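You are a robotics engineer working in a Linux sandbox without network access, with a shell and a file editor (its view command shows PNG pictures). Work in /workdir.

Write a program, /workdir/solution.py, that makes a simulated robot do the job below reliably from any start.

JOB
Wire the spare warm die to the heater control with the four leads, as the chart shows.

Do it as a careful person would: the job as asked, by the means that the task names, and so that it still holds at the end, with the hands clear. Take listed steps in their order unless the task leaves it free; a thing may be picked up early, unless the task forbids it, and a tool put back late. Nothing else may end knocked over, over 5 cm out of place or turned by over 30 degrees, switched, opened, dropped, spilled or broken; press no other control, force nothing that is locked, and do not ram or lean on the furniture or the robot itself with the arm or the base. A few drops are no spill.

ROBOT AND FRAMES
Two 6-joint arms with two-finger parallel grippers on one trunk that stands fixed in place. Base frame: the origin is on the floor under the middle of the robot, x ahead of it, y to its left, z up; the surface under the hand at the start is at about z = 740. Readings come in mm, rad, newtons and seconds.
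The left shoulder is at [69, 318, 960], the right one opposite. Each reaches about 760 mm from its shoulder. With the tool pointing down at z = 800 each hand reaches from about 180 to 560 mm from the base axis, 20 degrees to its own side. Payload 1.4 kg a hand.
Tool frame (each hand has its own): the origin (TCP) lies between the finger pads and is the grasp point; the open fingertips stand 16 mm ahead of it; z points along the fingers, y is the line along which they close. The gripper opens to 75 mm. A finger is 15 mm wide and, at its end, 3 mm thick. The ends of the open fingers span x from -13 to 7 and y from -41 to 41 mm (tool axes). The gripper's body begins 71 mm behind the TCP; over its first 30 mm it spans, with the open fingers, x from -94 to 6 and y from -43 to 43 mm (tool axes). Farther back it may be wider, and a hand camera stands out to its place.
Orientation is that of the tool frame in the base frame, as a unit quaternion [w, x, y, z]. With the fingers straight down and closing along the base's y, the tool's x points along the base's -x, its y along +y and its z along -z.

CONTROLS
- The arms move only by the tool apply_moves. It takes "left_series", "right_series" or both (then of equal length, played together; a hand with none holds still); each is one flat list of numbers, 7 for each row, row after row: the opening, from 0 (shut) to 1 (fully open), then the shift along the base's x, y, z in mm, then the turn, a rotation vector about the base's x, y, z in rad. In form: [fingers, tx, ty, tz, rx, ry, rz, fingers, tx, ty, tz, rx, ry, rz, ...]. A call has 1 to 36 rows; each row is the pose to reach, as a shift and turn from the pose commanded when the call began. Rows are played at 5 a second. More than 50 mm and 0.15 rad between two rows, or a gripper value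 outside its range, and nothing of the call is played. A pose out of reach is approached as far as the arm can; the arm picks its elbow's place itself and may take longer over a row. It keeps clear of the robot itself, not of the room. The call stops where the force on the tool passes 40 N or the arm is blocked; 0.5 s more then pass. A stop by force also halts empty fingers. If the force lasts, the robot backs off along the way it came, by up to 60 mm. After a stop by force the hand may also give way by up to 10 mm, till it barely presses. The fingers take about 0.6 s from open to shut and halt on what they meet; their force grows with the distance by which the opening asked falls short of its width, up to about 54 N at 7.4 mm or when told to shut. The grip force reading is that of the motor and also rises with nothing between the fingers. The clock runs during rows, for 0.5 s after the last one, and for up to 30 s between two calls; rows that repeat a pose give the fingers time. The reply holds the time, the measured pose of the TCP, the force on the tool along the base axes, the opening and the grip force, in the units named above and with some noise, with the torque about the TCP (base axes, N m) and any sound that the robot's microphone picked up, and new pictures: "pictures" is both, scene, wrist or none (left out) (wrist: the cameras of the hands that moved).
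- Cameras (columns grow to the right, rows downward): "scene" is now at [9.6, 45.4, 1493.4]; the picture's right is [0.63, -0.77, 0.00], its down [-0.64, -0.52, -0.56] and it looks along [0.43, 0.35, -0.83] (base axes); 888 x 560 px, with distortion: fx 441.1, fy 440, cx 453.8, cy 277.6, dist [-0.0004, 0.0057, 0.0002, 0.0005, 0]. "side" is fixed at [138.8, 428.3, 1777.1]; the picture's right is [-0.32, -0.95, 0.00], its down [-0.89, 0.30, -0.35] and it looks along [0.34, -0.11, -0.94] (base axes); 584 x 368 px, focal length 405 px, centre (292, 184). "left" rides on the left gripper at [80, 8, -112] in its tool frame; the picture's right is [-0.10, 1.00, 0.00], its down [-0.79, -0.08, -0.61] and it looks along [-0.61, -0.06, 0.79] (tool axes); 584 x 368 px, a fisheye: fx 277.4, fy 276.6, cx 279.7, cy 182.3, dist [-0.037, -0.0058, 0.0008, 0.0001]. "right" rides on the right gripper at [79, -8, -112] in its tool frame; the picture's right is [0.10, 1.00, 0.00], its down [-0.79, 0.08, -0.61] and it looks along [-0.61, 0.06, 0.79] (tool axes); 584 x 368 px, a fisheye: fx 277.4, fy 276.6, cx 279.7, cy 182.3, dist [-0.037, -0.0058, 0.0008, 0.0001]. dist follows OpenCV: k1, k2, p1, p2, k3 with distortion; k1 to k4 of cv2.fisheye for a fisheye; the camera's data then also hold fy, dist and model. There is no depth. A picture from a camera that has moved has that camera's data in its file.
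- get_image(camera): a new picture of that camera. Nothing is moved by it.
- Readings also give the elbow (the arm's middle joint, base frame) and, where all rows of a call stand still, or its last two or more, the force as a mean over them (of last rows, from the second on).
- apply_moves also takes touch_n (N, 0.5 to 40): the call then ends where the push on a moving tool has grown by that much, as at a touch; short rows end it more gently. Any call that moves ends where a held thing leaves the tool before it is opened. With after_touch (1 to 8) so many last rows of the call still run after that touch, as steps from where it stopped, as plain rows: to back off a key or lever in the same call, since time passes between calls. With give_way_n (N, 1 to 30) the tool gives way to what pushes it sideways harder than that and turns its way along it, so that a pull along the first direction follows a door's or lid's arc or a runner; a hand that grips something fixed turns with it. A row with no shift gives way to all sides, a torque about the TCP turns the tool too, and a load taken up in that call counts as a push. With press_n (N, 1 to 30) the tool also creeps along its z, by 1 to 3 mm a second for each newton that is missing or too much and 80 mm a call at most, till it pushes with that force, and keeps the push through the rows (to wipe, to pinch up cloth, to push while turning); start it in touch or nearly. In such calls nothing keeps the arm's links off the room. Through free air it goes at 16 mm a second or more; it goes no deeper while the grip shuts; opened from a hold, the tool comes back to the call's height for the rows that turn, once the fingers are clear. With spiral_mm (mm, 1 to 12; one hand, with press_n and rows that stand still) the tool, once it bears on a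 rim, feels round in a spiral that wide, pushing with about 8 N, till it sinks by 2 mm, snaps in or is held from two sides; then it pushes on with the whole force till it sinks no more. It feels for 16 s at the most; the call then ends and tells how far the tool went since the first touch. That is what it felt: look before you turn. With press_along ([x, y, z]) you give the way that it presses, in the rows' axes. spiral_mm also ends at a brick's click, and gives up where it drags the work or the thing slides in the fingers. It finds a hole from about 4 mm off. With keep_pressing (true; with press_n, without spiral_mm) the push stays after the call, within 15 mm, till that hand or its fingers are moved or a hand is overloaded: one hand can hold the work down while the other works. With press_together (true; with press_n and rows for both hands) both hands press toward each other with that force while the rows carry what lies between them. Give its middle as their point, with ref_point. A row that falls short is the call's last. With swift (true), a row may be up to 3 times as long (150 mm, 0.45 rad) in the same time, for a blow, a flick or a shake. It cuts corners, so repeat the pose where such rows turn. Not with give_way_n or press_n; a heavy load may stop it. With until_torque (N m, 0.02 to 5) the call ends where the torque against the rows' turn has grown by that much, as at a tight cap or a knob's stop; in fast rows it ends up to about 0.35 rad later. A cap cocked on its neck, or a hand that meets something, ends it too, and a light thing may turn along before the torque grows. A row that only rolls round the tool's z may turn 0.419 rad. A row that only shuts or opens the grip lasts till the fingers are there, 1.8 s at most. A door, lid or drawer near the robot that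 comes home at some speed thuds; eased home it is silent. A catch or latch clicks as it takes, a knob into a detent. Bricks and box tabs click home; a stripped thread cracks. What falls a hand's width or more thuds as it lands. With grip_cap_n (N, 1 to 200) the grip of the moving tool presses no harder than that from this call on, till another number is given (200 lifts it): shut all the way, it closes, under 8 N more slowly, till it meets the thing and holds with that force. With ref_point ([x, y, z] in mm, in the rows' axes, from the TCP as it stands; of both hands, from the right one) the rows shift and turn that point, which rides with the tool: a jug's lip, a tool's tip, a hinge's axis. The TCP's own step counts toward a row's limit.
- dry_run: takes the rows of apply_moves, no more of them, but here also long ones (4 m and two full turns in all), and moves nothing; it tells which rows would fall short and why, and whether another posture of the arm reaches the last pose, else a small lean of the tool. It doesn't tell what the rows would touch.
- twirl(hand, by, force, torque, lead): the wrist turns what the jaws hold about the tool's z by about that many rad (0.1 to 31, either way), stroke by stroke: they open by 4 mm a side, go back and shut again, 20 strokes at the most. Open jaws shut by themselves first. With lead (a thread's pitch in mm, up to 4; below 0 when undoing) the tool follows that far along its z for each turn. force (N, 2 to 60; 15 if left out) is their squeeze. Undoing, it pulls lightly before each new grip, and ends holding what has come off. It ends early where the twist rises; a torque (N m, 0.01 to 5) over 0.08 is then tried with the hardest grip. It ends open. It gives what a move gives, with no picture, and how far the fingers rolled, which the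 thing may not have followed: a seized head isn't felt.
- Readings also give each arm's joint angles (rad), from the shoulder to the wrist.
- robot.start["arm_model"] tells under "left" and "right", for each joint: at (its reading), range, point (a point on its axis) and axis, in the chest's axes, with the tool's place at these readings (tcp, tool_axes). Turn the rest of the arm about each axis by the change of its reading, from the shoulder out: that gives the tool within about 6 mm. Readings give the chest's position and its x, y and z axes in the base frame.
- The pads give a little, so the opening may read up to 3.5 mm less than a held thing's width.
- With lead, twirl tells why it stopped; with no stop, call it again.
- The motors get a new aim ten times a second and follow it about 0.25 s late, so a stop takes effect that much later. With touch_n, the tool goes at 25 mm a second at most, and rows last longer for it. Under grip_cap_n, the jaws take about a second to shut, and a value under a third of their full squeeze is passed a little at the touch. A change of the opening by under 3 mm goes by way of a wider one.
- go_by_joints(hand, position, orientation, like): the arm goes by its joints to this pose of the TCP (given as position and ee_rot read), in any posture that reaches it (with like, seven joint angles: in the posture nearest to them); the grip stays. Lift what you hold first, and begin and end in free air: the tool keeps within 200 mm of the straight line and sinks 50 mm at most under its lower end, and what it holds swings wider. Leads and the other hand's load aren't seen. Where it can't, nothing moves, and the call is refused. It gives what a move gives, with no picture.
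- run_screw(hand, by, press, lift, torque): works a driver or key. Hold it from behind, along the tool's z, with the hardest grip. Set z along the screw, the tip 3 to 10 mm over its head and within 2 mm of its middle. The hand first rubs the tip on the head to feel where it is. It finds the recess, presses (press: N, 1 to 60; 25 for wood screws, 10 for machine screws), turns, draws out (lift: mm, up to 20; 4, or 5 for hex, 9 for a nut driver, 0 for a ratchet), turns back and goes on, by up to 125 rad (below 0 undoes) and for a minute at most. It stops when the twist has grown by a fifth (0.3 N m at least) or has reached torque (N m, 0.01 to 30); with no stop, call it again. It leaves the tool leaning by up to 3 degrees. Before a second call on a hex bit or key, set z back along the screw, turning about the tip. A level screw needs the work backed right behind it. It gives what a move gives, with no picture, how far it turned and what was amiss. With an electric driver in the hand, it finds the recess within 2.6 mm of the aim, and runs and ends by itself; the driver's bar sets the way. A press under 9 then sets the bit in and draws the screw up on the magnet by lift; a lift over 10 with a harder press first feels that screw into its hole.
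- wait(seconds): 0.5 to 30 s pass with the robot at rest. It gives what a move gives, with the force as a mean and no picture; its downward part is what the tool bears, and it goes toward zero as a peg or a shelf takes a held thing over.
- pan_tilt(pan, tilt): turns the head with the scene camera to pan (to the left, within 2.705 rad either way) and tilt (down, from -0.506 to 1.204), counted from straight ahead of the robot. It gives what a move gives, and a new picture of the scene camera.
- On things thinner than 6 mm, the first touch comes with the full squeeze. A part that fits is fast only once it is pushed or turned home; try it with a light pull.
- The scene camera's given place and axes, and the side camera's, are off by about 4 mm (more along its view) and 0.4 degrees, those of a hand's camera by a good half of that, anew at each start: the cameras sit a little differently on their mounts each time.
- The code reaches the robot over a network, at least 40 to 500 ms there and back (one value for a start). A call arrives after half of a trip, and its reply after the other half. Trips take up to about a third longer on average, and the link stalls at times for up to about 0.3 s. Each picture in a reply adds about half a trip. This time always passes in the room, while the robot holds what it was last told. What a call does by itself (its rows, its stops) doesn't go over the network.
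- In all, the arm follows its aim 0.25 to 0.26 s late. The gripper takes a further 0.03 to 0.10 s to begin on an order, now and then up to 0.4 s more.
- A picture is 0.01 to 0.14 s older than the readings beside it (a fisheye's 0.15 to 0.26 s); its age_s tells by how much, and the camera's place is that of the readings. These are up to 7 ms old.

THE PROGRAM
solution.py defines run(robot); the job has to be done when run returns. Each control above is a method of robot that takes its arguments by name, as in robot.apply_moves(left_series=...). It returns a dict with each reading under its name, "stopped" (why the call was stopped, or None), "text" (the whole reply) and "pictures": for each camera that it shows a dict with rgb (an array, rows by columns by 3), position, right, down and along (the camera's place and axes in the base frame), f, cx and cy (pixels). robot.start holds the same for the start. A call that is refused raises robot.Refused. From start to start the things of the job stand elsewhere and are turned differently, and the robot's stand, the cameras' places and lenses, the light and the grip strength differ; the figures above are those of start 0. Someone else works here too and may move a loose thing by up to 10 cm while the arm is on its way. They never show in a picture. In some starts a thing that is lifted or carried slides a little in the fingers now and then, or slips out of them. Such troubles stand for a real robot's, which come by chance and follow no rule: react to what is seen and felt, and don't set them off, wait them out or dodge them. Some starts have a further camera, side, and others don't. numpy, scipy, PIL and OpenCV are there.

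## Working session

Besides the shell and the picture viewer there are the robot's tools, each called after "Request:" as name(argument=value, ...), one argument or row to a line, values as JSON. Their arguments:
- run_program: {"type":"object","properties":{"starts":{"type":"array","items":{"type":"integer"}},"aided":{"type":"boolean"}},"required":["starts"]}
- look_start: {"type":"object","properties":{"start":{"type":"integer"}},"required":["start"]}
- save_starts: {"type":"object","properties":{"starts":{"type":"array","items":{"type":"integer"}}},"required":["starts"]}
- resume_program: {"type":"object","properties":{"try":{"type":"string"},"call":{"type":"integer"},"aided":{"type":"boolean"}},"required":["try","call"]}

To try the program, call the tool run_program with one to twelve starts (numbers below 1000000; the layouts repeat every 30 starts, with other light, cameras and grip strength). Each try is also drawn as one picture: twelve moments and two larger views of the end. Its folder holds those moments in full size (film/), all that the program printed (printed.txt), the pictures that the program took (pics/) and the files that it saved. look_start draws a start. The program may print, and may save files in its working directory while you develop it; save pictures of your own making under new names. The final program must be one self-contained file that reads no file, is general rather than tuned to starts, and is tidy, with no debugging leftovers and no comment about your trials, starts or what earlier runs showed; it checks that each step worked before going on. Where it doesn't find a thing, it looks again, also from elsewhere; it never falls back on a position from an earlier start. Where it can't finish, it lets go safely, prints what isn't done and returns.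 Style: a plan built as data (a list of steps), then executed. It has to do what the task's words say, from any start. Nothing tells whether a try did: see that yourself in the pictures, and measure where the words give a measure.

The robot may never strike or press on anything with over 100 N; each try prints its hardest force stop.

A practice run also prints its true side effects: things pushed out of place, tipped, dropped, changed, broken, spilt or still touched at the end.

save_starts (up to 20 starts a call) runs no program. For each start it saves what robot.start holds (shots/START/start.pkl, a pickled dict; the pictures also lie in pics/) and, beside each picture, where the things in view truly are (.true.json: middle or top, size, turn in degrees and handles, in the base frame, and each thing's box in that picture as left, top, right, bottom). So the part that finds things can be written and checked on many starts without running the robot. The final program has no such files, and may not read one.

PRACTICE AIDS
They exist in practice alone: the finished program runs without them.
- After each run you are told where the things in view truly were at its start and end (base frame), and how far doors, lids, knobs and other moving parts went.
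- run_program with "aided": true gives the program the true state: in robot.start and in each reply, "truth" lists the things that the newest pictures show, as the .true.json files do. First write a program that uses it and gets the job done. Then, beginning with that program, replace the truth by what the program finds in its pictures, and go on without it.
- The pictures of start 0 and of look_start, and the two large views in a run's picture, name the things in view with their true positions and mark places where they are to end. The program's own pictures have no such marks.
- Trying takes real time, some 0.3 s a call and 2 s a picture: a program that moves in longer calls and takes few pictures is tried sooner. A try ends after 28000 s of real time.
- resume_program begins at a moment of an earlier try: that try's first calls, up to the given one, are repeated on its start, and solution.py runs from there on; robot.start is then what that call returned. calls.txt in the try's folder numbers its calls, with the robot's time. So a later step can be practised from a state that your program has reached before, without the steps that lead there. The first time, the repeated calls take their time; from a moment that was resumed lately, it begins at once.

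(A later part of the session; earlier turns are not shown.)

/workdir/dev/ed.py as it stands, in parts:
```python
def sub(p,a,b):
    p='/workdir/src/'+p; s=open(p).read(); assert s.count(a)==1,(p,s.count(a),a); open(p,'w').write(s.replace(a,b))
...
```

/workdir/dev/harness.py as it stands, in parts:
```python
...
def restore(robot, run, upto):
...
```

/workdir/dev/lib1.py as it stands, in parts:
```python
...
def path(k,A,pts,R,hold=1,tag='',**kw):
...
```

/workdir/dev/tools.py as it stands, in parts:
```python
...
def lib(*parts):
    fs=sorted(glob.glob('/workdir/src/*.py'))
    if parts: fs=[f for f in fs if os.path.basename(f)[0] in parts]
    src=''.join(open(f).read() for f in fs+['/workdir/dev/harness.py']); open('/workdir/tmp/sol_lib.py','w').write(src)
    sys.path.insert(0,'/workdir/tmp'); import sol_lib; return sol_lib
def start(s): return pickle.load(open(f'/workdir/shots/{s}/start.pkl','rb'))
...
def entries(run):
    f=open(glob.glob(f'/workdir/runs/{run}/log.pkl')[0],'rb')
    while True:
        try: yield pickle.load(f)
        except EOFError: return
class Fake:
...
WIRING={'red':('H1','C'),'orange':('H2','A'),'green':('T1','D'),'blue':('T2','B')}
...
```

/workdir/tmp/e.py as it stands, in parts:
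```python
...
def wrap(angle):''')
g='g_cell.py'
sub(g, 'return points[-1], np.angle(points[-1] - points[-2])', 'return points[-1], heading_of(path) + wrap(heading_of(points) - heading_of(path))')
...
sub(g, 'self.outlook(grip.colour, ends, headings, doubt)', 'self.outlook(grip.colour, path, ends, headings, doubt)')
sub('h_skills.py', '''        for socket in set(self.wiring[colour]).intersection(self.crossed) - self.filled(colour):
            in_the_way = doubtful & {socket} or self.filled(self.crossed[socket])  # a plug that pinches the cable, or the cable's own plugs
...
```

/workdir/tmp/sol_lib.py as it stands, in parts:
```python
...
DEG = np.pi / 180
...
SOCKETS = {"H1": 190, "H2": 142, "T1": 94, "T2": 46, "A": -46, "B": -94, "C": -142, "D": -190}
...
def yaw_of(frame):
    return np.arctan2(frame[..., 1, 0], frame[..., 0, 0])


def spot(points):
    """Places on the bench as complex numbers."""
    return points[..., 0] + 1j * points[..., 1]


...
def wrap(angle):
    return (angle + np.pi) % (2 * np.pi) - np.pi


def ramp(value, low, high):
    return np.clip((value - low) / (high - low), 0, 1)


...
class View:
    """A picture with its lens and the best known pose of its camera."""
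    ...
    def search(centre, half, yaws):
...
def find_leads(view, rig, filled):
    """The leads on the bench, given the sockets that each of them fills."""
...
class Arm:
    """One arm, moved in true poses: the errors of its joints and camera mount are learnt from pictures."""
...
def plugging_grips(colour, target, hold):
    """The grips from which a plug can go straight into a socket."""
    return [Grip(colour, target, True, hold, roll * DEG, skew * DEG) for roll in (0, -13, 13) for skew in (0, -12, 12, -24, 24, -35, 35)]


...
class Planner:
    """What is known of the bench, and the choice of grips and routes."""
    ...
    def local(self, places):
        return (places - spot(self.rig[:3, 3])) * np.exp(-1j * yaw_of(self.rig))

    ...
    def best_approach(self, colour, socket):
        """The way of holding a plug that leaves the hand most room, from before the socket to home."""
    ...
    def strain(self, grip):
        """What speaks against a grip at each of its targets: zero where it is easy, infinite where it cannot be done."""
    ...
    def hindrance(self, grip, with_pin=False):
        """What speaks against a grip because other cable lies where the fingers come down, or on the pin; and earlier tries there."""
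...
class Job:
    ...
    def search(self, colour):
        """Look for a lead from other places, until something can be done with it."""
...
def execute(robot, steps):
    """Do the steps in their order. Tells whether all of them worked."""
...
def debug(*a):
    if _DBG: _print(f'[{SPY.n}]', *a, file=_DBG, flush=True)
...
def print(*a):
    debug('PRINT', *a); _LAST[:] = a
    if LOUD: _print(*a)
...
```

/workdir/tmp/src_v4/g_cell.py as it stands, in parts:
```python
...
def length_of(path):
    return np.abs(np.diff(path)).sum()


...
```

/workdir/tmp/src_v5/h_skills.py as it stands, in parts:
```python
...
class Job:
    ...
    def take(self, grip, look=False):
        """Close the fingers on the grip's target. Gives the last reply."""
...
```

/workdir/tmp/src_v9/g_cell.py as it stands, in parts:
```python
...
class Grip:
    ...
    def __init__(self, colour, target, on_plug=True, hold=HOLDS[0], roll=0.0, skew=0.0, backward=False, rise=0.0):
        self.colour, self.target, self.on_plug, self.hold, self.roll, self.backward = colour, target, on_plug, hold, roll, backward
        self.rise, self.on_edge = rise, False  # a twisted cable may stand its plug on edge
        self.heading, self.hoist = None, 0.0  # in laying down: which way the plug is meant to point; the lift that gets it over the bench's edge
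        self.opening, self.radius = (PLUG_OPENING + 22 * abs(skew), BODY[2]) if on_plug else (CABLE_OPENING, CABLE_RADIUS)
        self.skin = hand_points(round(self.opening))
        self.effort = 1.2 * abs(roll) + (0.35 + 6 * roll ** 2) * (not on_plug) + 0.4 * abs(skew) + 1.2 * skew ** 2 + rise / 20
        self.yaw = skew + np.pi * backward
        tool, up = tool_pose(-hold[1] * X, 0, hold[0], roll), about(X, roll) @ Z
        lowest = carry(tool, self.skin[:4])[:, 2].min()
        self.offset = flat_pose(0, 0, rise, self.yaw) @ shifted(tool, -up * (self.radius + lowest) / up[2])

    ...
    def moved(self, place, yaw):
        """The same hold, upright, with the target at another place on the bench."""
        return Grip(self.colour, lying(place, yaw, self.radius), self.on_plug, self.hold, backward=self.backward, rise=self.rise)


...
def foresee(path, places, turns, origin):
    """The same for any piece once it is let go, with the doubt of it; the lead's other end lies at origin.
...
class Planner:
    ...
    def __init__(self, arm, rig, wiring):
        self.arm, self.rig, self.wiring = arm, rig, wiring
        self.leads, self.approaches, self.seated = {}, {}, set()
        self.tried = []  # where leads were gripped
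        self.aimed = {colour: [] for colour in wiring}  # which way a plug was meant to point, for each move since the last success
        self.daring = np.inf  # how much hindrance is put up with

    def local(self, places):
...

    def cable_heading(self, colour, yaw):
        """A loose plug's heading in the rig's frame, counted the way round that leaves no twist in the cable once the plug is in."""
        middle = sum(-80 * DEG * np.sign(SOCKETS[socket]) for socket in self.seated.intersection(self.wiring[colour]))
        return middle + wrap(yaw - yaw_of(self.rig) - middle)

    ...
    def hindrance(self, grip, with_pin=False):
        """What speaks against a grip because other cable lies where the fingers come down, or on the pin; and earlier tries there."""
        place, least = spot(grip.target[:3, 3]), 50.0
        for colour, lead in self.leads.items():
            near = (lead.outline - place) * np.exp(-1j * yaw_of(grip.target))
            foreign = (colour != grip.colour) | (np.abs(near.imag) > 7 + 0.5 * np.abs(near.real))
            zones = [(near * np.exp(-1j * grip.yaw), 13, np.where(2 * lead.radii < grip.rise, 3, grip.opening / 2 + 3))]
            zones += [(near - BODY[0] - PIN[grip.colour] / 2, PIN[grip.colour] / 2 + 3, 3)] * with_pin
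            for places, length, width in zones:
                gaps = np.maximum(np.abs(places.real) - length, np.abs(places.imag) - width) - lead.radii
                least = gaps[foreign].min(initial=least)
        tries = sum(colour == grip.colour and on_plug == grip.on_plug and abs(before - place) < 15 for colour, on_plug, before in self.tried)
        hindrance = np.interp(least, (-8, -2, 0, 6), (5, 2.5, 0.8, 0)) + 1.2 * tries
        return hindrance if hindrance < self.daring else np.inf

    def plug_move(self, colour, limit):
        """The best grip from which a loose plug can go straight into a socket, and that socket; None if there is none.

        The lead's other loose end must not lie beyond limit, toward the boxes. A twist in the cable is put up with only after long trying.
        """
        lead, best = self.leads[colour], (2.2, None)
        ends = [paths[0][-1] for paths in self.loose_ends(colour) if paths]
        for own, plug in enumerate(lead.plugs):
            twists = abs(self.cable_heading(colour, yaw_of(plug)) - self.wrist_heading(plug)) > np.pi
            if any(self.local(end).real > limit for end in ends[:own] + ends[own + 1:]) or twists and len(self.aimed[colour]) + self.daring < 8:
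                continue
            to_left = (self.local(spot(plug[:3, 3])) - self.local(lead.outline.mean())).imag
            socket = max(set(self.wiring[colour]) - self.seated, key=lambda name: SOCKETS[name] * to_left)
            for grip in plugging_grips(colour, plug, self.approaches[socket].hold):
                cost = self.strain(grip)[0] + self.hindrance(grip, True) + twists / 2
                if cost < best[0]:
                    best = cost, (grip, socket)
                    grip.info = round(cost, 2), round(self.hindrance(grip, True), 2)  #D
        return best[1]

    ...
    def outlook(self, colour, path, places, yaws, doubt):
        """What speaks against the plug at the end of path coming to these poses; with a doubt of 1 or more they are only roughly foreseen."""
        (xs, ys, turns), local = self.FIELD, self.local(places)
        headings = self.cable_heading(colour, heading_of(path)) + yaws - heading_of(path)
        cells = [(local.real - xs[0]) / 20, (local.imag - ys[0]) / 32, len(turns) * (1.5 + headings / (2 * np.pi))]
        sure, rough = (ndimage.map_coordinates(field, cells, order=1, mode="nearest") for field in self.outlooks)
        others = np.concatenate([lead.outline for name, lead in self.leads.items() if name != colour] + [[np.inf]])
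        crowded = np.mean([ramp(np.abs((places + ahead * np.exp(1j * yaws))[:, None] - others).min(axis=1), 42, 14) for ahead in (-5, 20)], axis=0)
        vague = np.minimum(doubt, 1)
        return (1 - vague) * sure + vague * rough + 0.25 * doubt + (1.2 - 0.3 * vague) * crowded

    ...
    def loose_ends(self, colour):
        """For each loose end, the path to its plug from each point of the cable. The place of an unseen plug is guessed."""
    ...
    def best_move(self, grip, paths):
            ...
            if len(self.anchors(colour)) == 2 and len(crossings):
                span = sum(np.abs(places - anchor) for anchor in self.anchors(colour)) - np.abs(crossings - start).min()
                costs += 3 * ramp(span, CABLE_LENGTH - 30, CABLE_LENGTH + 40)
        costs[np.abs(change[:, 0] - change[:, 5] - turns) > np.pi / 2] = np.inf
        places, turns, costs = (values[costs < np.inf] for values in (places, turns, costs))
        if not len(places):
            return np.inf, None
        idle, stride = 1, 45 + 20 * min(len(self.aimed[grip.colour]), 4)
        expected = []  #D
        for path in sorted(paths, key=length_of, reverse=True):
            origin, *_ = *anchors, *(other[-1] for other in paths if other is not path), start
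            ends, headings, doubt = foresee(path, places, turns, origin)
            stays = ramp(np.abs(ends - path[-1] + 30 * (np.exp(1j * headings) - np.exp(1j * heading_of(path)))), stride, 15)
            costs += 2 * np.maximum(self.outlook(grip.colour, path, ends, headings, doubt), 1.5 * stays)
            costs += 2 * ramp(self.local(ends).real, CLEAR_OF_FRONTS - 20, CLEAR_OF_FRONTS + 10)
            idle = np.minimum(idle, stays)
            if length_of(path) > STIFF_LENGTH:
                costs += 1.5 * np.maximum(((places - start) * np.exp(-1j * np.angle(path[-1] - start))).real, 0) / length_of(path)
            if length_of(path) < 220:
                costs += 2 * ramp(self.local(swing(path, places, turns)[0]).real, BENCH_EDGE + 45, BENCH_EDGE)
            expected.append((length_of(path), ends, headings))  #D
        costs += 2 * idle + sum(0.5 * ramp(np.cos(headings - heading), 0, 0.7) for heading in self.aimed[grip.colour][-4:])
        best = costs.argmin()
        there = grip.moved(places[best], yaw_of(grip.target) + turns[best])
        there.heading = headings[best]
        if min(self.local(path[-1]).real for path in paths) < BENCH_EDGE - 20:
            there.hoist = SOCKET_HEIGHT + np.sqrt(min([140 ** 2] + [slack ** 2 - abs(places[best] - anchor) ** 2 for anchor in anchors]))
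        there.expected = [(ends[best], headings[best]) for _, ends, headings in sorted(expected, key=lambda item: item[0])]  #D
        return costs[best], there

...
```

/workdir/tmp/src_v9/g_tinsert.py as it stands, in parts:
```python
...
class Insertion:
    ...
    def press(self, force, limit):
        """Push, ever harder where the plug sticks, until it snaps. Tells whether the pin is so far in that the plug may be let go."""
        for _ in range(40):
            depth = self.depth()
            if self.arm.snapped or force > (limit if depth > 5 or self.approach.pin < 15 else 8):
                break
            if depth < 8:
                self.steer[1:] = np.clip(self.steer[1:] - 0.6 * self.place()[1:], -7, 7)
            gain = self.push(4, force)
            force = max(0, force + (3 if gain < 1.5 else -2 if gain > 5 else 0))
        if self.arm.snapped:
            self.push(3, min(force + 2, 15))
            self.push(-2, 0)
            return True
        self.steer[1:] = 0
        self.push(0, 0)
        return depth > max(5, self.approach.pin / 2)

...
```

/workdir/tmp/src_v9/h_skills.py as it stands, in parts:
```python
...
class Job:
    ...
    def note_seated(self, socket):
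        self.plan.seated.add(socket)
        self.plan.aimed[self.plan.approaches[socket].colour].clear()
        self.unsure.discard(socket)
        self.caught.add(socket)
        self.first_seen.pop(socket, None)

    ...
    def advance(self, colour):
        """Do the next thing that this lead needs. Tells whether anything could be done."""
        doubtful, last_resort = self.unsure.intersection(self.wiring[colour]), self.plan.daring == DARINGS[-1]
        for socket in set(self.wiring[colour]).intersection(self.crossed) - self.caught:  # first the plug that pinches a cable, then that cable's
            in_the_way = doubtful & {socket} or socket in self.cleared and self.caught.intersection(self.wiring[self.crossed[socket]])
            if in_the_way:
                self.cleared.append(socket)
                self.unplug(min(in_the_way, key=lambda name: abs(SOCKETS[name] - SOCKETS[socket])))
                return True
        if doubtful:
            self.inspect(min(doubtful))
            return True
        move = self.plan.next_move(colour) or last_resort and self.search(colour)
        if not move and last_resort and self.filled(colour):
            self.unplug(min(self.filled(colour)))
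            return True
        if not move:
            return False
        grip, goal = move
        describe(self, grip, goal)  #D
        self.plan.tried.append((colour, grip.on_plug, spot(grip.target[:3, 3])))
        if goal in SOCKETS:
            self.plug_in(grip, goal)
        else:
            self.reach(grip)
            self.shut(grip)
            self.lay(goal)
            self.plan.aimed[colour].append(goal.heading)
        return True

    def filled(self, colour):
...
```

View /workdir/tmp/a.png

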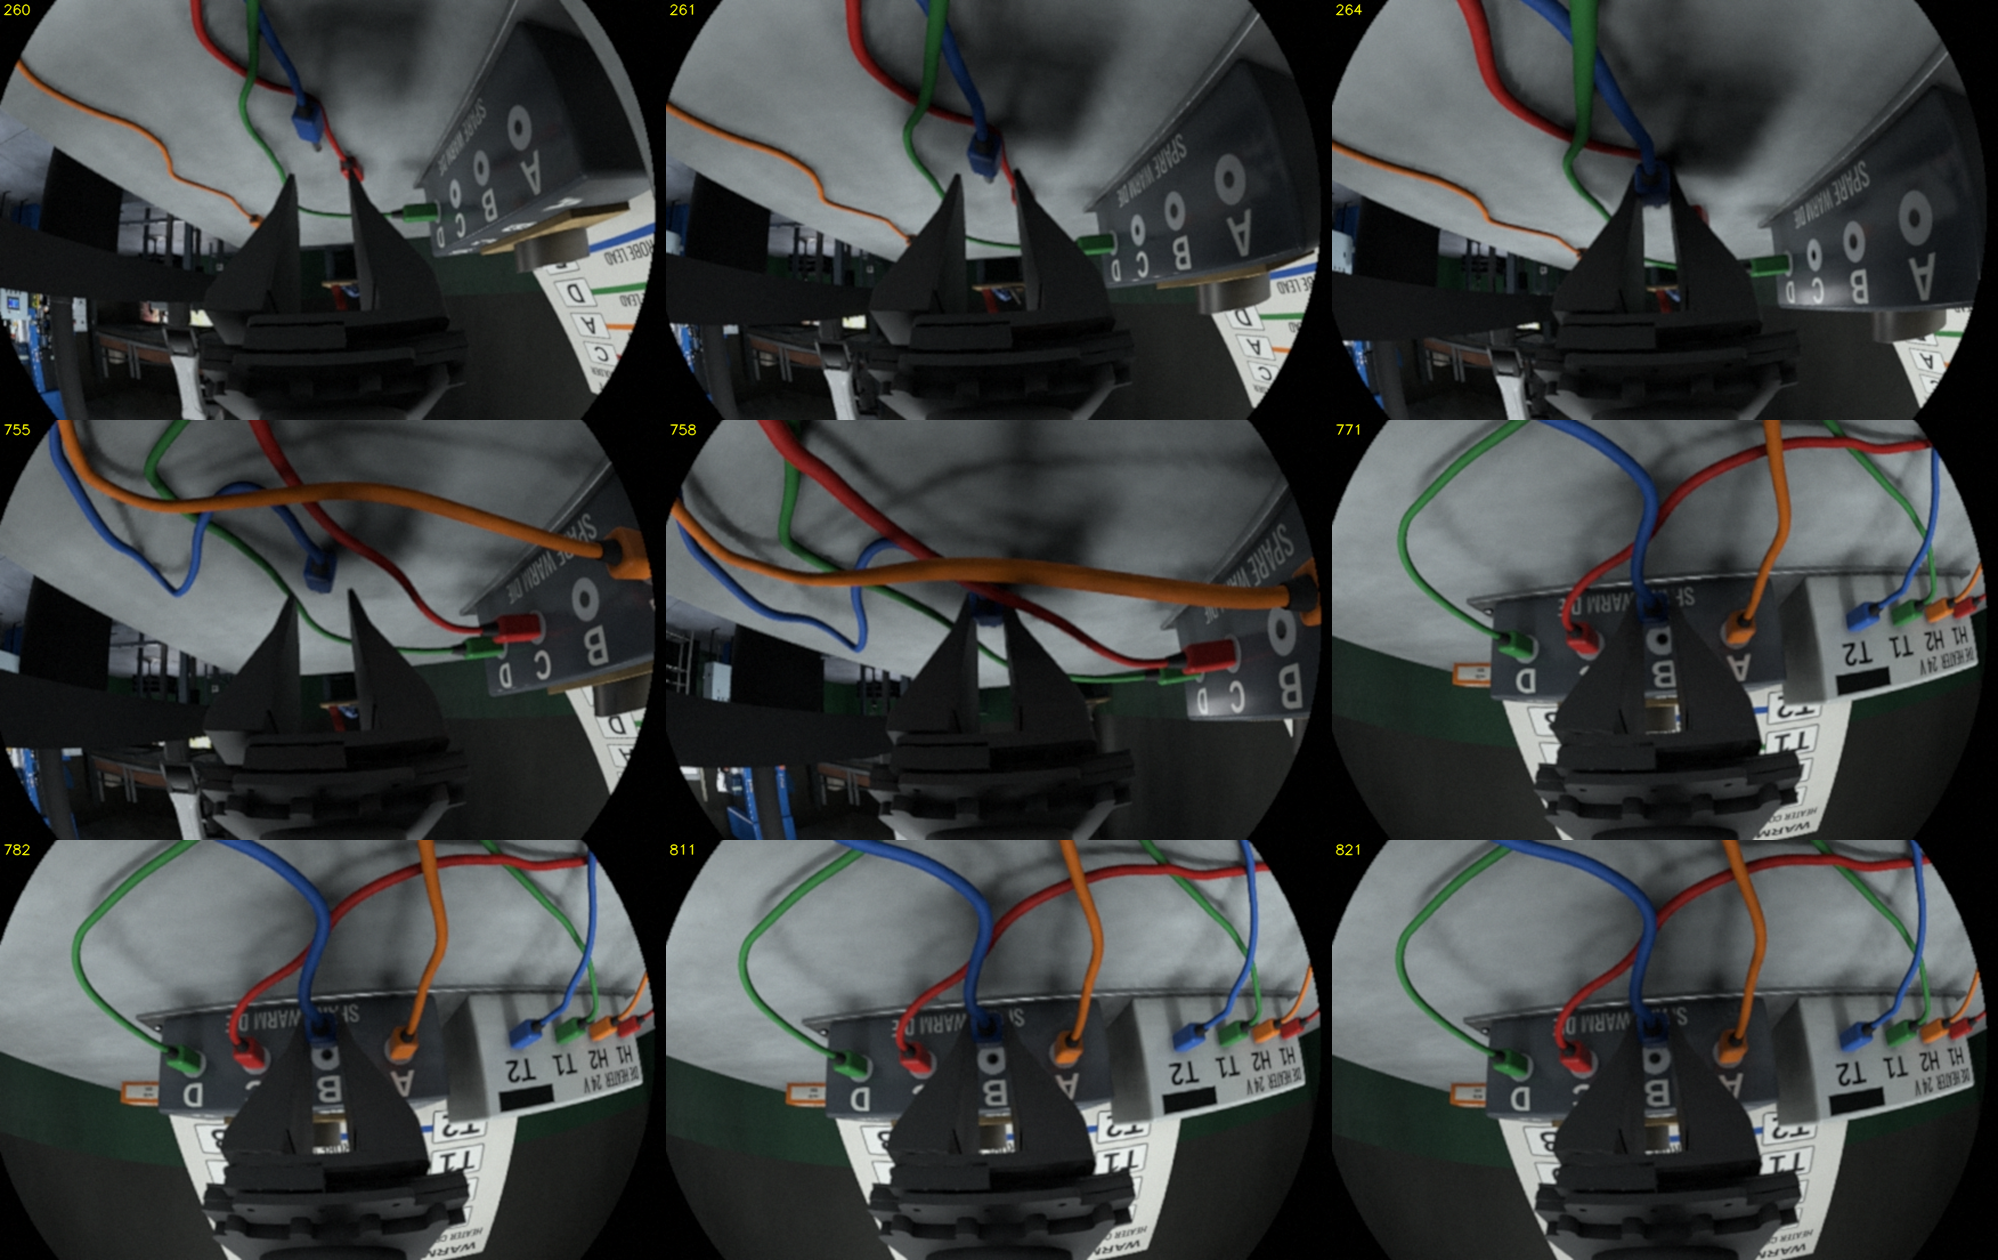

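```bash
cd /workdir; cat > tmp/g5.py <<'E'
import re,glob,collections
res=collections.Counter(); 
for f in sorted(glob.glob('runs/03[4-9]_*/debug.txt')+glob.glob('runs/04*_*/debug.txt')):
    cur=None
    def close():
        global cur
        if cur and cur['tries']:
            n=len(cur['tries']); ok=cur.get('end','ok')
            res[(cur['long'],n,ok[:24])]+=1
            if n>1: print(f[5:17],cur['n'],cur['c'],cur['s'],ok[-22:],[ (round(t['d']),t['f'],t['z'],'R'*t['r']) for t in cur['tries']])
        cur=None
    for l in open(f):
        m=re.match(r'\[(\d+)\]\s+PLUG (\w+) .*-> (\w+)',l)
        if m: close(); cur=dict(n=m.group(1),c=m.group(2),s=m.group(3),long=m.group(2) in('green','blue'),tries=[],new=False); continue
        if not cur: continue
        if 'survey' in l: close(); continue
        if 'refit' in l: cur['new']=True
        if 'REGRIP' in l and 'BENCH' not in l and cur['tries']: cur['tries'][-1]['r']+=1
        m=re.search(r'push (\S+) \[\s*(\S+)\s.*\(\[([\d., -]+)\]',l)
        if m:
            if cur['new']: cur['tries'].append(dict(d=-99,f=0,z=0,r=0)); cur['new']=False
            t=cur['tries'][-1]; d=float(m.group(2))+(30 if cur['long'] else 10)
            if d>t['d']: t['d']=d; t['z']=round(float(m.group(3).split(',')[2])-785)
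            t['f']=max(t['f'],round(float(m.group(1))))
        if 'Setback' in l: cur['end']=re.sub(r'(red|blue|green|orange) |(into|in) \w+$','',l.split('Setback: ')[1].strip())
    close()
for k in sorted(res): print(k,res[k])
E
python3 tmp/g5.py | cut -c1-190
```

```text
038_start121 70 green T1 ok [(2, 6, 1, ''), (32, 13, 0, '')]
038_start136 282 blue B the plug did not go  [(6, 15, -1, ''), (8, 15, 5, ''), (13, 15, -5, ''), (3, 6, 1, ''), (8, 15, -1, '')]
038_start148 546 green T1 ok [(6, 15, 1, ''), (44, 24, -1, 'RR')]
041_start157 210 orange A ok [(4, 15, -3, ''), (6, 15, -2, '')]
041_start163 107 green D the plug did not go  [(0, 6, 0, ''), (-1, 6, 1, ''), (1, 6, -2, ''), (0, 6, -4, ''), (-1, 6, 0, '')]
043_start192 71 green D the plug sticks  [(10, 13, -3, ''), (0, 6, -2, ''), (9, 13, -3, '')]
044_start241 750 blue B the plug did not go  [(3, 6, 0, ''), (14, 15, 5, ''), (4, 6, -2, ''), (0, 6, 4, ''), (0, 6, -2, '')]
044_start241 881 blue B the plug did not go  [(5, 6, 0, ''), (13, 13, 5, ''), (0, 6, -3, ''), (-2, 6, 3, ''), (-7, 6, -1, '')]
044_start241 1044 blue B the plug did not go  [(-1, 6, -2, ''), (11, 15, 4, ''), (4, 6, 3, ''), (-1, 6, -1, ''), (1, 6, 2, '')]
(False, 1, 'ok') 230
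(False, 1, "the robot's own body is ") 1
(False, 2, 'ok') 1
(True, 1, 'ok') 226
(True, 1, 'the plug does not sit we') 1
(True, 1, 'the plug sticks ') 2
(True, 2, 'ok') 2
(True, 3, 'the plug sticks ') 1
(True, 5, 'the plug did not go ') 5
```

```bash
cd /workdir; cat > tmp/g6.py <<'E'
import sys; sys.path.insert(0,'/workdir/dev')
from tools import *
S=lib(); DEG=S.DEG; run=sys.argv[1]; c=sys.argv[2]; want=[int(a) for a in sys.argv[3:]]; p=None
for n,t,d in entries(run):
    if n>max(want): break
    if t=='start': st=d
    if t=='pan_tilt': view=S.View(d[1]['pictures']['scene'])
    if t=='survey' and n in want:
        if p is None:
            arm=S.Arm(Fake(st),'left'); arm.errors=d[1]; p=S.Planner(arm,d[0],WIRING); p.approaches={s:p.best_approach(c,s) for c in WIRING for s in WIRING[c]}
        p.daring=99; p.seated=d[2]; p.leads=S.find_leads(view,p.rig,{c:d[2]&set(WIRING[c]) for c in WIRING})
        for plug in p.leads[c].plugs:
            s=min(set(WIRING[c])-p.seated); o=[]
            for g in S.plugging_grips(c,plug,p.approaches[s].hold):
                a=p.strain(g)[0]; p.tried=[]; h0=p.hindrance(g); h=p.hindrance(g,True); p.tried=d[3]; ht=p.hindrance(g,True)
                o.append((round(a+ht,2),round(a,2),round(h0,2),round(h,2),round(ht,2),round(g.roll/DEG),round(g.yaw/DEG)))
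            print(n,np.round([p.local(S.spot(plug[:3,3]))]),round(S.wrap(S.yaw_of(plug)-S.yaw_of(p.rig))/DEG),'total,strain,fingers,+pin,+tries,roll,skew',*[float(v) for v in min(o)])
E
python3 tmp/g6.py 044_start286 orange 760 849 937 981 1051 1116 1159 1205; python3 tmp/g6.py 044_start256 blue 513 536 1346
```

```text
760 [-103.+70.j] 51 total,strain,fingers,+pin,+tries,roll,skew 5.59 0.59 5.0 5.0 5.0 0.0 -24.0
849 [-110.+68.j] 45 total,strain,fingers,+pin,+tries,roll,skew 5.23 0.38 3.56 4.85 4.85 0.0 -24.0
937 [-115.+71.j] 42 total,strain,fingers,+pin,+tries,roll,skew 4.46 0.38 2.51 4.08 4.08 0.0 -24.0
981 [-103.+68.j] 39 total,strain,fingers,+pin,+tries,roll,skew 4.94 0.35 4.59 4.59 4.59 0.0 -12.0
1051 [-101.+69.j] 42 total,strain,fingers,+pin,+tries,roll,skew 5.38 0.38 5.0 5.0 5.0 0.0 -24.0
1116 [-115.+63.j] 39 total,strain,fingers,+pin,+tries,roll,skew 5.19 0.38 2.51 4.82 4.82 0.0 -24.0
1159 [-106.+61.j] 30 total,strain,fingers,+pin,+tries,roll,skew 5.46 0.14 3.42 4.13 5.33 0.0 -12.0
1205 [-116.+50.j] 33 total,strain,fingers,+pin,+tries,roll,skew 4.39 0.96 2.23 2.23 3.43 13.0 -35.0
513 [-187.-106.j] -119 total,strain,fingers,+pin,+tries,roll,skew 0.0 0.0 0.0 0.0 0.0 0.0 0.0
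536 [-167.-124.j] -170 total,strain,fingers,+pin,+tries,roll,skew 0.69 0.69 0.0 0.0 0.0 0.0 35.0
1346 [-203.+55.j] 55 total,strain,fingers,+pin,+tries,roll,skew inf inf 0.44 1.88 1.88 -13.0 -24.0
```

```bash
cd /workdir; cat > tmp/g7.py <<'E'
import re,glob,numpy as np
tot=0
for f in sorted(glob.glob('runs/03[6-9]_*/debug.txt')+glob.glob('runs/04*_*/debug.txt')):
    for l in open(f):
        m=re.match(r'\[(\d+)\]\s+(CABLE|MOVEPLUG) (\w+) .*expect (.*) style',l)
        if m:
            A=[np.array(a.split(),float) for a in re.findall(r'\[([-\d. ]+)\]',m.group(4))]
            if len(A)==2:
                tot+=1
                if abs(A[0][1]-A[1][1])<220: print(f[5:17],m.group(1),m.group(2),m.group(3),A, l[l.index('plugs'):].strip()[:90])
print(tot)
E
python3 tmp/g7.py | sed 's/array//g' | cut -c1-200; cat dev/x6.py; grep -n "def ramp" -A4 src/a_core.py
```

```text
036_start114 32 MOVEPLUG green [([-189., -181.,  -53.]), ([ -13., -148.,  -90.])] plugs [([ -13., -151.,  -93.]), ([  5., 326.,  84.])]
036_start114 52 CABLE green [([-100., -270., -105.]), ([-214., -214.,  -51.])] plugs [([ -12., -264.,  -66.]), ([-214., -214.,  -51.])]
036_start114 151 CABLE red [([-202., -172.,  -49.]), ([ -65., -316.,  -79.])] plugs [([ -60., -344.,  -78.]), ([-116.,  132.,   99.])]
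036_start116 38 CABLE red [([-121.,  181.,  -12.]), ([-104.,   22.,  -68.])] plugs [([-75., 189.,  96.]), ([   7., -289.,  -83.])]
036_start118 33 CABLE green [([-84., -75.,   1.]), ([-113.,   11.,   60.])] plugs [([ -31., -115.,  -96.]), ([ 30., 358.,  87.])]
036_start118 196 CABLE red [([-88.,  44.,  16.]), ([ -31., -152.,  -72.])] plugs [([-17., 140.,  96.]), ([   0., -338.,  -87.])]
038_start123 51 CABLE green [([-131.,  -47.,  -32.]), ([-126.,  124.,   -7.])] plugs [([-126.,  124.,   -6.]), ([ -12., -165.,  -81.])]
038_start135 86 MOVEPLUG red [([-169.,  -91.,  -55.]), ([ -95., -166.,  -88.])] plugs [([ 20., 293.,  70.]), ([ -95., -166.,  -80.])]
038_start136 176 MOVEPLUG blue [([-149., -120.,  -21.]), ([-217., -306., -110.])] plugs [([-217., -306., -109.]), ([-30., 150.,  71.])]
038_start139 33 CABLE green [([ -79., -210.,  -77.]), ([-51.,   8.,  59.])] plugs [([-18., 188., 102.]), ([ -79., -279.,  -96.])]
038_start144 32 MOVEPLUG green [([-189., -181.,  -49.]), ([ -11., -149.,  -90.])] plugs [([ -11., -152.,  -92.]), ([  2., 326.,  91.])]
038_start145 197 CABLE orange [([-170.,  -93.,  -70.]), ([-128.,  112.,   93.])] plugs [([-108., -372.,  -90.]), ([-128.,  112.,  102.])]
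038_start149 197 CABLE red [([-103.,   23.,  -38.]), ([-118., -190.,  -74.])] plugs [([-111.,  274.,   66.]), ([-118., -190.,  -75.])]
038_start149 224 MOVEPLUG red [([-110.,  -31.,  -63.]), ([-118., -189.,  -62.])] plugs [([-113., -199.,  -63.]), ([-90.,  56.,  -3.])]
041_start157 73 CABLE green [([-188.,   15.,   83.]), ([-183., -146., -151.])] plugs [([-200., -156., -148.]), ([-21., 231.,  83.])]
041_start165 237 CABLE red [([-115., -102.,  -24.]), ([-120., -264.,  -44.])] plugs [([  -1., -335.,  -23.]), ([ -24., -102.,   25.])]
041_start166 162 MOVEPLUG blue [([-149., -150.,   -0.]), ([-149., -310.,  -95.])] plugs [([-149., -310.,  -90.]), ([-26., 166.,  75.])]
041_start166 186 MOVEPLUG blue [([-130., -211.,  -93.]), ([-155.,  -58.,  -34.])] plugs [([ -70., -144., -108.]), ([-153.,  -59.,    3.])]
041_start174 50 CABLE green [([-55., -24., -74.]), ([-83., 160.,  65.])] plugs [([ -12., -270., -102.]), ([-83., 160.,  66.])]
041_start174 67 MOVEPLUG green [([-253.,  -60.,  116.]), ([-92.,  46.,  15.])] plugs [([ -4.,  11., -87.]), ([-59., 112.,  -6.])]
041_start174 86 MOVEPLUG green [([-130.,  -31.,  -69.]), ([-251.,  -53.,  -79.])] plugs [([-158.,   50.,   21.]), ([-250.,  -56.,   78.])]
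041_start178 128 CABLE red [([-92.,  55.,  10.]), ([ -40., -141.,  -74.])] plugs [([ -20., -343.,  -87.]), ([-19., 139.,  96.])]
041_start178 144 CABLE red [([-102.,   45.,   10.]), ([ -31., -170.,  -79.])] plugs [([ -20., -343.,  -87.]), ([-19., 143.,  99.])]
043_start234 51 CABLE green [([-50., -47., -73.]), ([-83., 156.,  64.])] plugs [([  -7., -274., -101.]), ([-83., 156.,  70.])]
044_start256 207 MOVEPLUG blue [([-149., -150.,   13.]), ([-154., -160.,  -97.])] plugs [([-154., -160.,  -95.]), ([ -5., 295.,  88.])]
044_start256 230 MOVEPLUG blue [([-190.,   19.,   11.]), ([-160.,  -39.,  -53.])] plugs [([-133.,  -74.,  -35.]), ([-107., -111.,  -62.])]
044_start256 250 MOVEPLUG blue [([-250., -121.,  -89.]), ([-113.,  -94., -105.])] plugs [([-204.,  -23.,  -44.]), ([-117., -107., -104.])]
044_start268 32 CABLE green [([-82., -75.,  -1.]), ([-114.,    9.,   60.])] plugs [([ -31., -116., -102.]), ([ 31., 357.,  81.])]
044_start268 185 CABLE red [([-88.,  55.,  11.]), ([ -39., -130.,  -71.])] plugs [([ -14., -339.,  -93.]), ([-17., 139.,  93.])]
044_start294 50 CABLE green [([-48., -51., -73.]), ([-85., 160.,  67.])] plugs [([-85., 160.,  63.]), ([ -10., -275.,  -99.])]
156
LOUD = False; CAP = 300
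def run(robot):
    job = restore(robot, '041_start166', 573); job.unsure.add('T2')
    execute(robot, [(c, job.connect, (c, d)) for d in (1.6, 3.2, 9) for c in ("blue",)] + [("let go", job.let_go, ()), ("take the hand away", job.park, ())])
    print(job.plan.seated, job.unsure)
106:def ramp(value, low, high):
107-    return np.clip((value - low) / (high - low), 0, 1)
108-
109-
110-def blur(image, sigma):
```

```bash
cd /workdir; PYTHONPATH=dev python3 - <<'E'
from ed import *
sub("g_tinsert.py","return depth > max(5, self.approach.pin / 2)","return depth > max(5, self.approach.pin / 3)")
sub("g_cell.py","""        self.daring = np.inf  # how much hindrance is put up with
""","""        self.expected_ends = {}  # where the last move of a loose lead took its left and its right end
        self.daring = np.inf  # how much hindrance is put up with
""")
sub("g_cell.py","""    def cable_heading(self, colour, yaw):""","""    def boldness(self, colour):
        \"\"\"How much more hindrance is put up with because moving this lead has led nowhere.\"\"\"
        return 4 * ramp(len(self.aimed[colour]), 3, 9)

    def left_to_right(self, colour, ends):
        \"\"\"The order in which a lead's loose ends lay before it was moved. Plugged in the other way round, it would be twisted.\"\"\"
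        if len(ends) == 2 and colour in self.expected_ends:
            return min([0, 1], [1, 0], key=lambda order: np.abs(np.take(ends, order) - self.expected_ends[colour]).sum())
        return list(np.argsort(-self.local(np.array(ends)).imag))

    def cable_heading(self, colour, yaw):""")
sub("g_cell.py","return hindrance if hindrance < self.daring else np.inf","return hindrance if hindrance < self.daring + self.boldness(grip.colour) else np.inf")
sub("g_cell.py","""        lead, best = self.leads[colour], (2.2, None)
        ends = [paths[0][-1] for paths in self.loose_ends(colour) if paths]
""","""        lead, best = self.leads[colour], (2.2 + self.boldness(colour), None)
        ends = [paths[0][-1] for paths in self.loose_ends(colour) if paths] or [spot(plug[:3, 3]) for plug in lead.plugs]
""")
sub("g_cell.py","""            to_left = (self.local(spot(plug[:3, 3])) - self.local(lead.outline.mean())).imag
            socket = max(set(self.wiring[colour]) - self.seated, key=lambda name: SOCKETS[name] * to_left)
""","""            outermost = max if self.left_to_right(colour, ends)[0] == own else min
            socket = outermost(set(self.wiring[colour]) - self.seated, key=SOCKETS.get)
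""")
sub("g_cell.py","""        cells = [(local.real - xs[0]) / 20,""","""        if len(self.aimed[colour]) >= 10:  # the other way round is worth a try by now
            headings = wrap(headings)
        cells = [(local.real - xs[0]) / 20,""")
sub("g_cell.py","""        expected = []  #D
        for path in sorted(paths, key=length_of, reverse=True):
            origin, *_ = *anchors, *(other[-1] for other in paths if other is not path), start
            ends, headings, doubt = foresee(path, places, turns, origin)
""","""        outcomes = []
        for path in paths:
            origin, *_ = *anchors, *(other[-1] for other in paths if other is not path), start
            ends, headings, doubt = foresee(path, places, turns, origin)
""")
sub("g_cell.py","""            expected.append((length_of(path), ends, headings))  #D
""","""            outcomes.append((length_of(path), ends, headings))
        headings = min(outcomes, key=lambda outcome: outcome[0])[2]
""")
sub("g_cell.py","""        there.heading = headings[best]
""","""        there.heading = headings[best]
        there.ends = [outcomes[index][1][best] for index in self.left_to_right(grip.colour, [path[-1] for path in paths])]
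""")
sub("g_cell.py","sorted(expected, key=lambda item: item[0])]  #D","sorted(outcomes, key=lambda item: item[0])]  #D")
sub("g_cell.py","""        self.heading, self.hoist = None, 0.0  # in laying down: which way the plug is meant to point; the lift that gets it over the bench's edge
""","""        self.heading, self.ends = None, []  # in laying down: which way the plug is meant to point, and where the loose ends should get to
        self.hoist = 0.0  # the lift that gets a hanging plug over the bench's edge
""")
sub("h_skills.py","""            self.plan.aimed[colour].append(goal.heading)
""","""            self.plan.aimed[colour].append(goal.heading)
            self.plan.expected_ends[colour] = goal.ends
""")
sub("h_skills.py","""        self.plan.aimed[self.plan.approaches[socket].colour].clear()
""","""        colour = self.plan.approaches[socket].colour
        self.plan.aimed[colour].clear()
        self.plan.expected_ends.pop(colour, None)
""")
sub("g_cell.py","if len(ends) == 2 and colour in self.expected_ends:","if len(ends) == len(self.expected_ends.get(colour, ())) == 2:")
E
grep -n "def note_seated" -A10 src/h_skills.py; grep -n "def restore" -A28 dev/harness.py; grep -n "def find_leads" -A32 src/d_survey.py; cat dev/mk.sh
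```

```text
293:    def note_seated(self, socket):
294-        self.plan.seated.add(socket)
295-        colour = self.plan.approaches[socket].colour
296-        self.plan.aimed[colour].clear()
297-        self.plan.expected_ends.pop(colour, None)
298-        self.unsure.discard(socket)
299-        self.caught.add(socket)
300-        self.first_seen.pop(socket, None)
301-
302-    def present(self, approach, held):
303-        """Carry the held plug over the hanging cables to its socket, and tip off any that stays on its pin. Gives the last reply."""
15:def restore(robot, run, upto):
16-    f = open(f'/workdir/runs/{run}/log.pkl', 'rb'); st = None
17-    while True:
18-        try: n, t, d = _pickle.load(f)
19-        except EOFError: break
20-        if n > upto: break
21-        if t == 'survey': st = d
22-    job = Job(robot); job.rig, errors, seated, failures, job.wiring = st
23-    job.arm = job.arms[0]; job.arm.errors = errors; job.plan = Planner(job.arm, job.rig, job.wiring); job.plan.seated = seated; job.plan.tried = failures; job.caught = set(seated)
24-    job.plan.approaches = {k: job.plan.best_approach(c, k) for c in job.wiring for k in job.wiring[c]}
25-    return job
26-def true_plug(colour, near):
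27-    t = [t for t in SPY.truth or [] if t['name'] == colour + ' plug']
28-    if not t: return ''
29-    t = min(t, key=lambda t: np.linalg.norm(np.array(t['centre']) - near)); return t['centre'], t['tilt']
30-def _local(job, T): return np.r_[carry(inverse(job.rig), T[:3, 3])[:2], wrap(yaw_of(T) - yaw_of(job.rig)) / DEG].round()
31-def describe(job, grip, goal):
32-    style = 'style', round(grip.hold[0] / DEG), round(grip.roll / DEG), round(grip.yaw / DEG), 'HIGH' * (grip.rise > 0)
33-    if goal in SOCKETS: debug('  PLUG', grip.colour, _local(job, grip.target), '->', goal, *style, grip.info)
34-    else: debug('  MOVEPLUG' if grip.on_plug else '  CABLE', grip.colour, _local(job, grip.target), '->', _local(job, goal.target), 'expect', *[_local(job, lying(*e, 0)) for e in goal.expected], *style, grip.info, 'plugs', [_local(job, p) for p in job.plan.leads[grip.colour].plugs])
35-class _Spy:
36-    def __init__(s, robot):
37-        s._r = robot; s.start = robot.start; s.Refused = robot.Refused; s.n = 0; s.truth = robot.start.get('truth'); s.t = 0
38-        s.f = open('log.pkl', 'wb'); s.note('start', robot.start)
39-    def note(s, tag, data):
40-        _pickle.dump((s.n, tag, data), s.f); s.f.flush()
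41-    def __getattr__(s, name):
42-        def call(**kw):
43-            if s.n > CAP: raise _Cap()
168:def find_leads(view, rig, filled):
169-    """The leads on the bench, given the sockets that each of them fills."""
170-    scale, leads = 0.5, {}
171-    area = carry(rig, (-40, 0, 0)), (585, 265), scale, yaw_of(rig)
172-    _, points = bench_map(view, view.grey, MAP_HEIGHT, *area)
173-    seen = ~hidden(view, rig, points, RIG_BOXES[:3] + [CHART_BOX])
174-    for colour, sockets in filled.items():
175-        paint = bench_map(view, view.paint(colour), MAP_HEIGHT, *area)[0] * seen * ~hidden(view, rig, points, plug_boxes(sockets))
176-        leads[colour] = Lead(view, colour, paint, points, scale, [anchor_at(rig, socket) for socket in sockets])
177-    return leads
178-
179-
#!/bin/bash
# mk.sh [experiment.py]: build solution.py with the dev harness
cd /workdir; cat src/*.py $1 dev/harness.py > solution.py; python3 -m py_compile solution.py && echo built
```

```bash
cd /workdir; grep -E "^(203|848|880)[ :.]" runs/044_start256/calls.txt runs/044_start286/calls.txt runs/044_start241/calls.txt | cut -c1-160; head -3 runs/044_start256/calls.txt | cut -c1-200; dev/mk.sh; rm -f tmp/a.png; AIM=9 python3 dev/replan.py 044_start286 849:o 937:o 1159:o && cp tmp/a.png tmp/b.png; python3 dev/replan.py 044_start256 142:b 230:b 269:b 044_start268 32:g 69:g 185:r; python3 -c "
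from PIL import Image
a,b=Image.open('tmp/b.png'),Image.open('tmp/a.png'); c=Image.new('RGB',(a.width,a.height+b.height)); c.paste(a,(0,0)); c.paste(b,(0,a.height)); c.save('tmp/a.png')"
```

```text
runs/044_start256/calls.txt:203 396.5 s apply_moves
runs/044_start256/calls.txt:848 1598.4 s dry_run
runs/044_start256/calls.txt:880 1652.3 s apply_moves
runs/044_start286/calls.txt:203 371.1 s apply_moves
runs/044_start286/calls.txt:848 1500.5 s apply_moves
runs/044_start286/calls.txt:880 1564.3 s apply_moves
runs/044_start241/calls.txt:203 391.3 s apply_moves
runs/044_start241/calls.txt:848 1467.9 s apply_moves
runs/044_start241/calls.txt:880 1525.6 s apply_moves
1 4.7 s apply_moves
2 5.6 s apply_moves
3 10.3 s apply_moves
built
```

View /workdir/tmp/a.png

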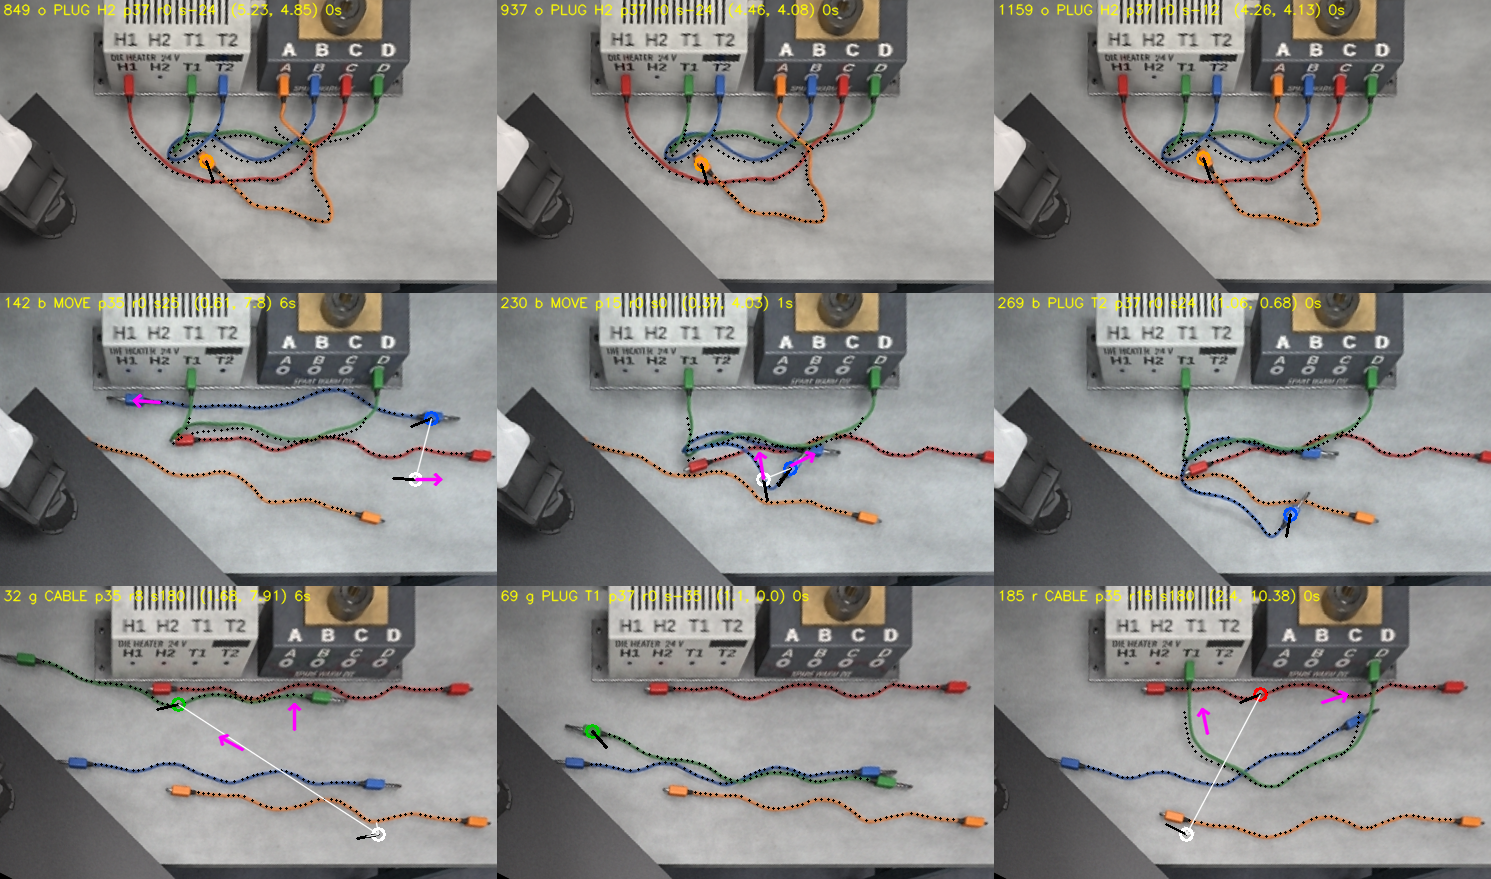

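```bash
cd /workdir; sed -n 43,90p dev/harness.py; cat > dev/x7.py <<'E'
LOUD = False; CAP = 330
def run(robot):
    t = robot.start["time_s"]
    name, upto, c, n = ('044_start256', 204, "blue", 3) if t < 800 else ('044_start286', 849, "orange", 9) if t < 1515 else ('044_start241', 881, "blue", 2)
    print(name, t)
    job = restore(robot, name, upto); job.plan.aimed[c] = [0.6] * n
    execute(robot, [(c, job.connect, (c, d)) for d in (1.6, 3.2, 9)] + [("let go", job.let_go, ()), ("take the hand away", job.park, ())])
    print(job.plan.seated, job.unsure)
E
dev/mk.sh dev/x7.py
```

```text
            if s.n > CAP: raise _Cap()
            r = getattr(s._r, name)(**kw); s.n += 1; s.t = r.get('time_s', s.t)
            if r.get('truth'): s.truth = r['truth']
            s.note(name, (kw, r))
            if r.get('stopped'): debug('   !! stopped', r['stopped'])
            for line in r['text'].split('\n'):
                if name != 'dry_run' and ('heard' in line or 'short' in line or 'left the' in line): debug('   ..', line[:200])
            return r
        return call
_run = run
def run(robot):
    global SPY, _DBG
    SPY = _Spy(robot); _DBG = open('debug.txt', 'w')
    try: _run(SPY)
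    except _Cap: _LAST[:] = ['CAPPED']
    except Exception: debug(_tb.format_exc()); raise
    finally: _print(*_LAST * (not LOUD), 'calls', SPY.n, 'cpu %.0f' % _time.process_time())
built
```

Request:
resume_program(
  try="044_start286",
  call=848,
  aided=true,
)

```text
start 286: the program ran to its end; ended at 1553 s after 36 calls; force stops 0; side effects: none; picture: runs/045_start286/film.png
truly, at the start (base frame, mm): red lead middle [460.0, 100.0, 743.0]; red plug middle [308.0, 285.0, 747.0], turned 167.0 degrees; red plug middle [614.0, -83.0, 747.0], turned -97.0 degrees; orange lead middle [298.0, 181.0, 743.0]; orange plug middle [179.0, 389.0, 747.0], turned 147.0 degrees; orange plug middle [418.0, -27.0, 747.0], turned -99.0 degrees; green lead middle [320.0, 340.0, 743.0]; green plug middle [207.0, 562.0, 747.0], turned -106.0 degrees; green plug middle [477.0, 141.0, 747.0], turned 155.0 degrees; blue lead middle [454.0, 200.0, 743.0]; blue plug middle [279.0, 382.0, 747.0], turned -49.0 degrees; blue plug middle [610.0, 8.0, 747.0], turned 144.0 degrees; wiring chart middle [629.0, 394.0, 903.0], turned -44.0 degrees
truly, at the end (base frame, mm): red lead middle [335.0, 202.0, 763.0]; red plug middle [286.0, 385.0, 785.0], turned -43.0 degrees; red plug middle [521.0, 151.0, 785.0], turned -157.0 degrees; orange lead middle [318.0, 194.0, 775.0]; orange plug middle [320.0, 350.0, 784.0], turned 22.0 degrees; orange plug middle [453.0, 218.0, 785.0], turned -57.0 degrees; green lead middle [381.0, 195.0, 766.0]; green plug middle [361.0, 324.0, 785.0], turned 131.0 degrees; green plug middle [562.0, 124.0, 785.0], turned 7.0 degrees; blue lead middle [350.0, 238.0, 766.0]; blue plug middle [395.0, 291.0, 785.0], turned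 -55.0 degrees; blue plug middle [494.0, 192.0, 785.0], turned -39.0 degrees
{'T2', 'H2', 'A', 'H1', 'T1', 'D', 'B', 'C'} set() calls 36 cpu 5
```

Request:
resume_program(
  try="044_start256",
  call=203,
  aided=true,
)

```text
start 256: the program ran to its end; ended at 963 s after 304 calls; force stops 0; side effects: none; picture: runs/046_start256/film.png
truly, at the start (base frame, mm): red lead middle [460.0, 100.0, 743.0]; red plug middle [308.0, 285.0, 747.0], turned 167.0 degrees; red plug middle [614.0, -83.0, 747.0], turned -97.0 degrees; orange lead middle [298.0, 181.0, 743.0]; orange plug middle [179.0, 389.0, 747.0], turned 147.0 degrees; orange plug middle [418.0, -27.0, 747.0], turned -99.0 degrees; green lead middle [320.0, 340.0, 743.0]; green plug middle [207.0, 562.0, 747.0], turned -106.0 degrees; green plug middle [477.0, 141.0, 747.0], turned 155.0 degrees; blue lead middle [454.0, 200.0, 743.0]; blue plug middle [279.0, 382.0, 747.0], turned -49.0 degrees; blue plug middle [610.0, 8.0, 747.0], turned 144.0 degrees; wiring chart middle [629.0, 394.0, 903.0], turned -44.0 degrees
truly, at the end (base frame, mm): red lead middle [449.0, 91.0, 743.0]; red plug middle [268.0, 248.0, 747.0], turned -134.0 degrees; red plug middle [614.0, -82.0, 747.0], turned 98.0 degrees; orange lead middle [309.0, 151.0, 743.0]; orange plug middle [194.0, 361.0, 747.0], turned 159.0 degrees; orange plug middle [427.0, -57.0, 747.0], turned -101.0 degrees; green lead middle [383.0, 191.0, 763.0]; green plug middle [361.0, 324.0, 785.0], turned 146.0 degrees; green plug middle [562.0, 124.0, 785.0], turned 31.0 degrees; blue lead middle [350.0, 172.0, 791.0]; blue plug middle [395.0, 291.0, 785.0], turned -92.0 degrees; blue plug middle [494.0, 191.0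, 785.0], turned 133.0 degrees
{'T1', 'B', 'T2', 'D'} set() calls 304 cpu 26
```

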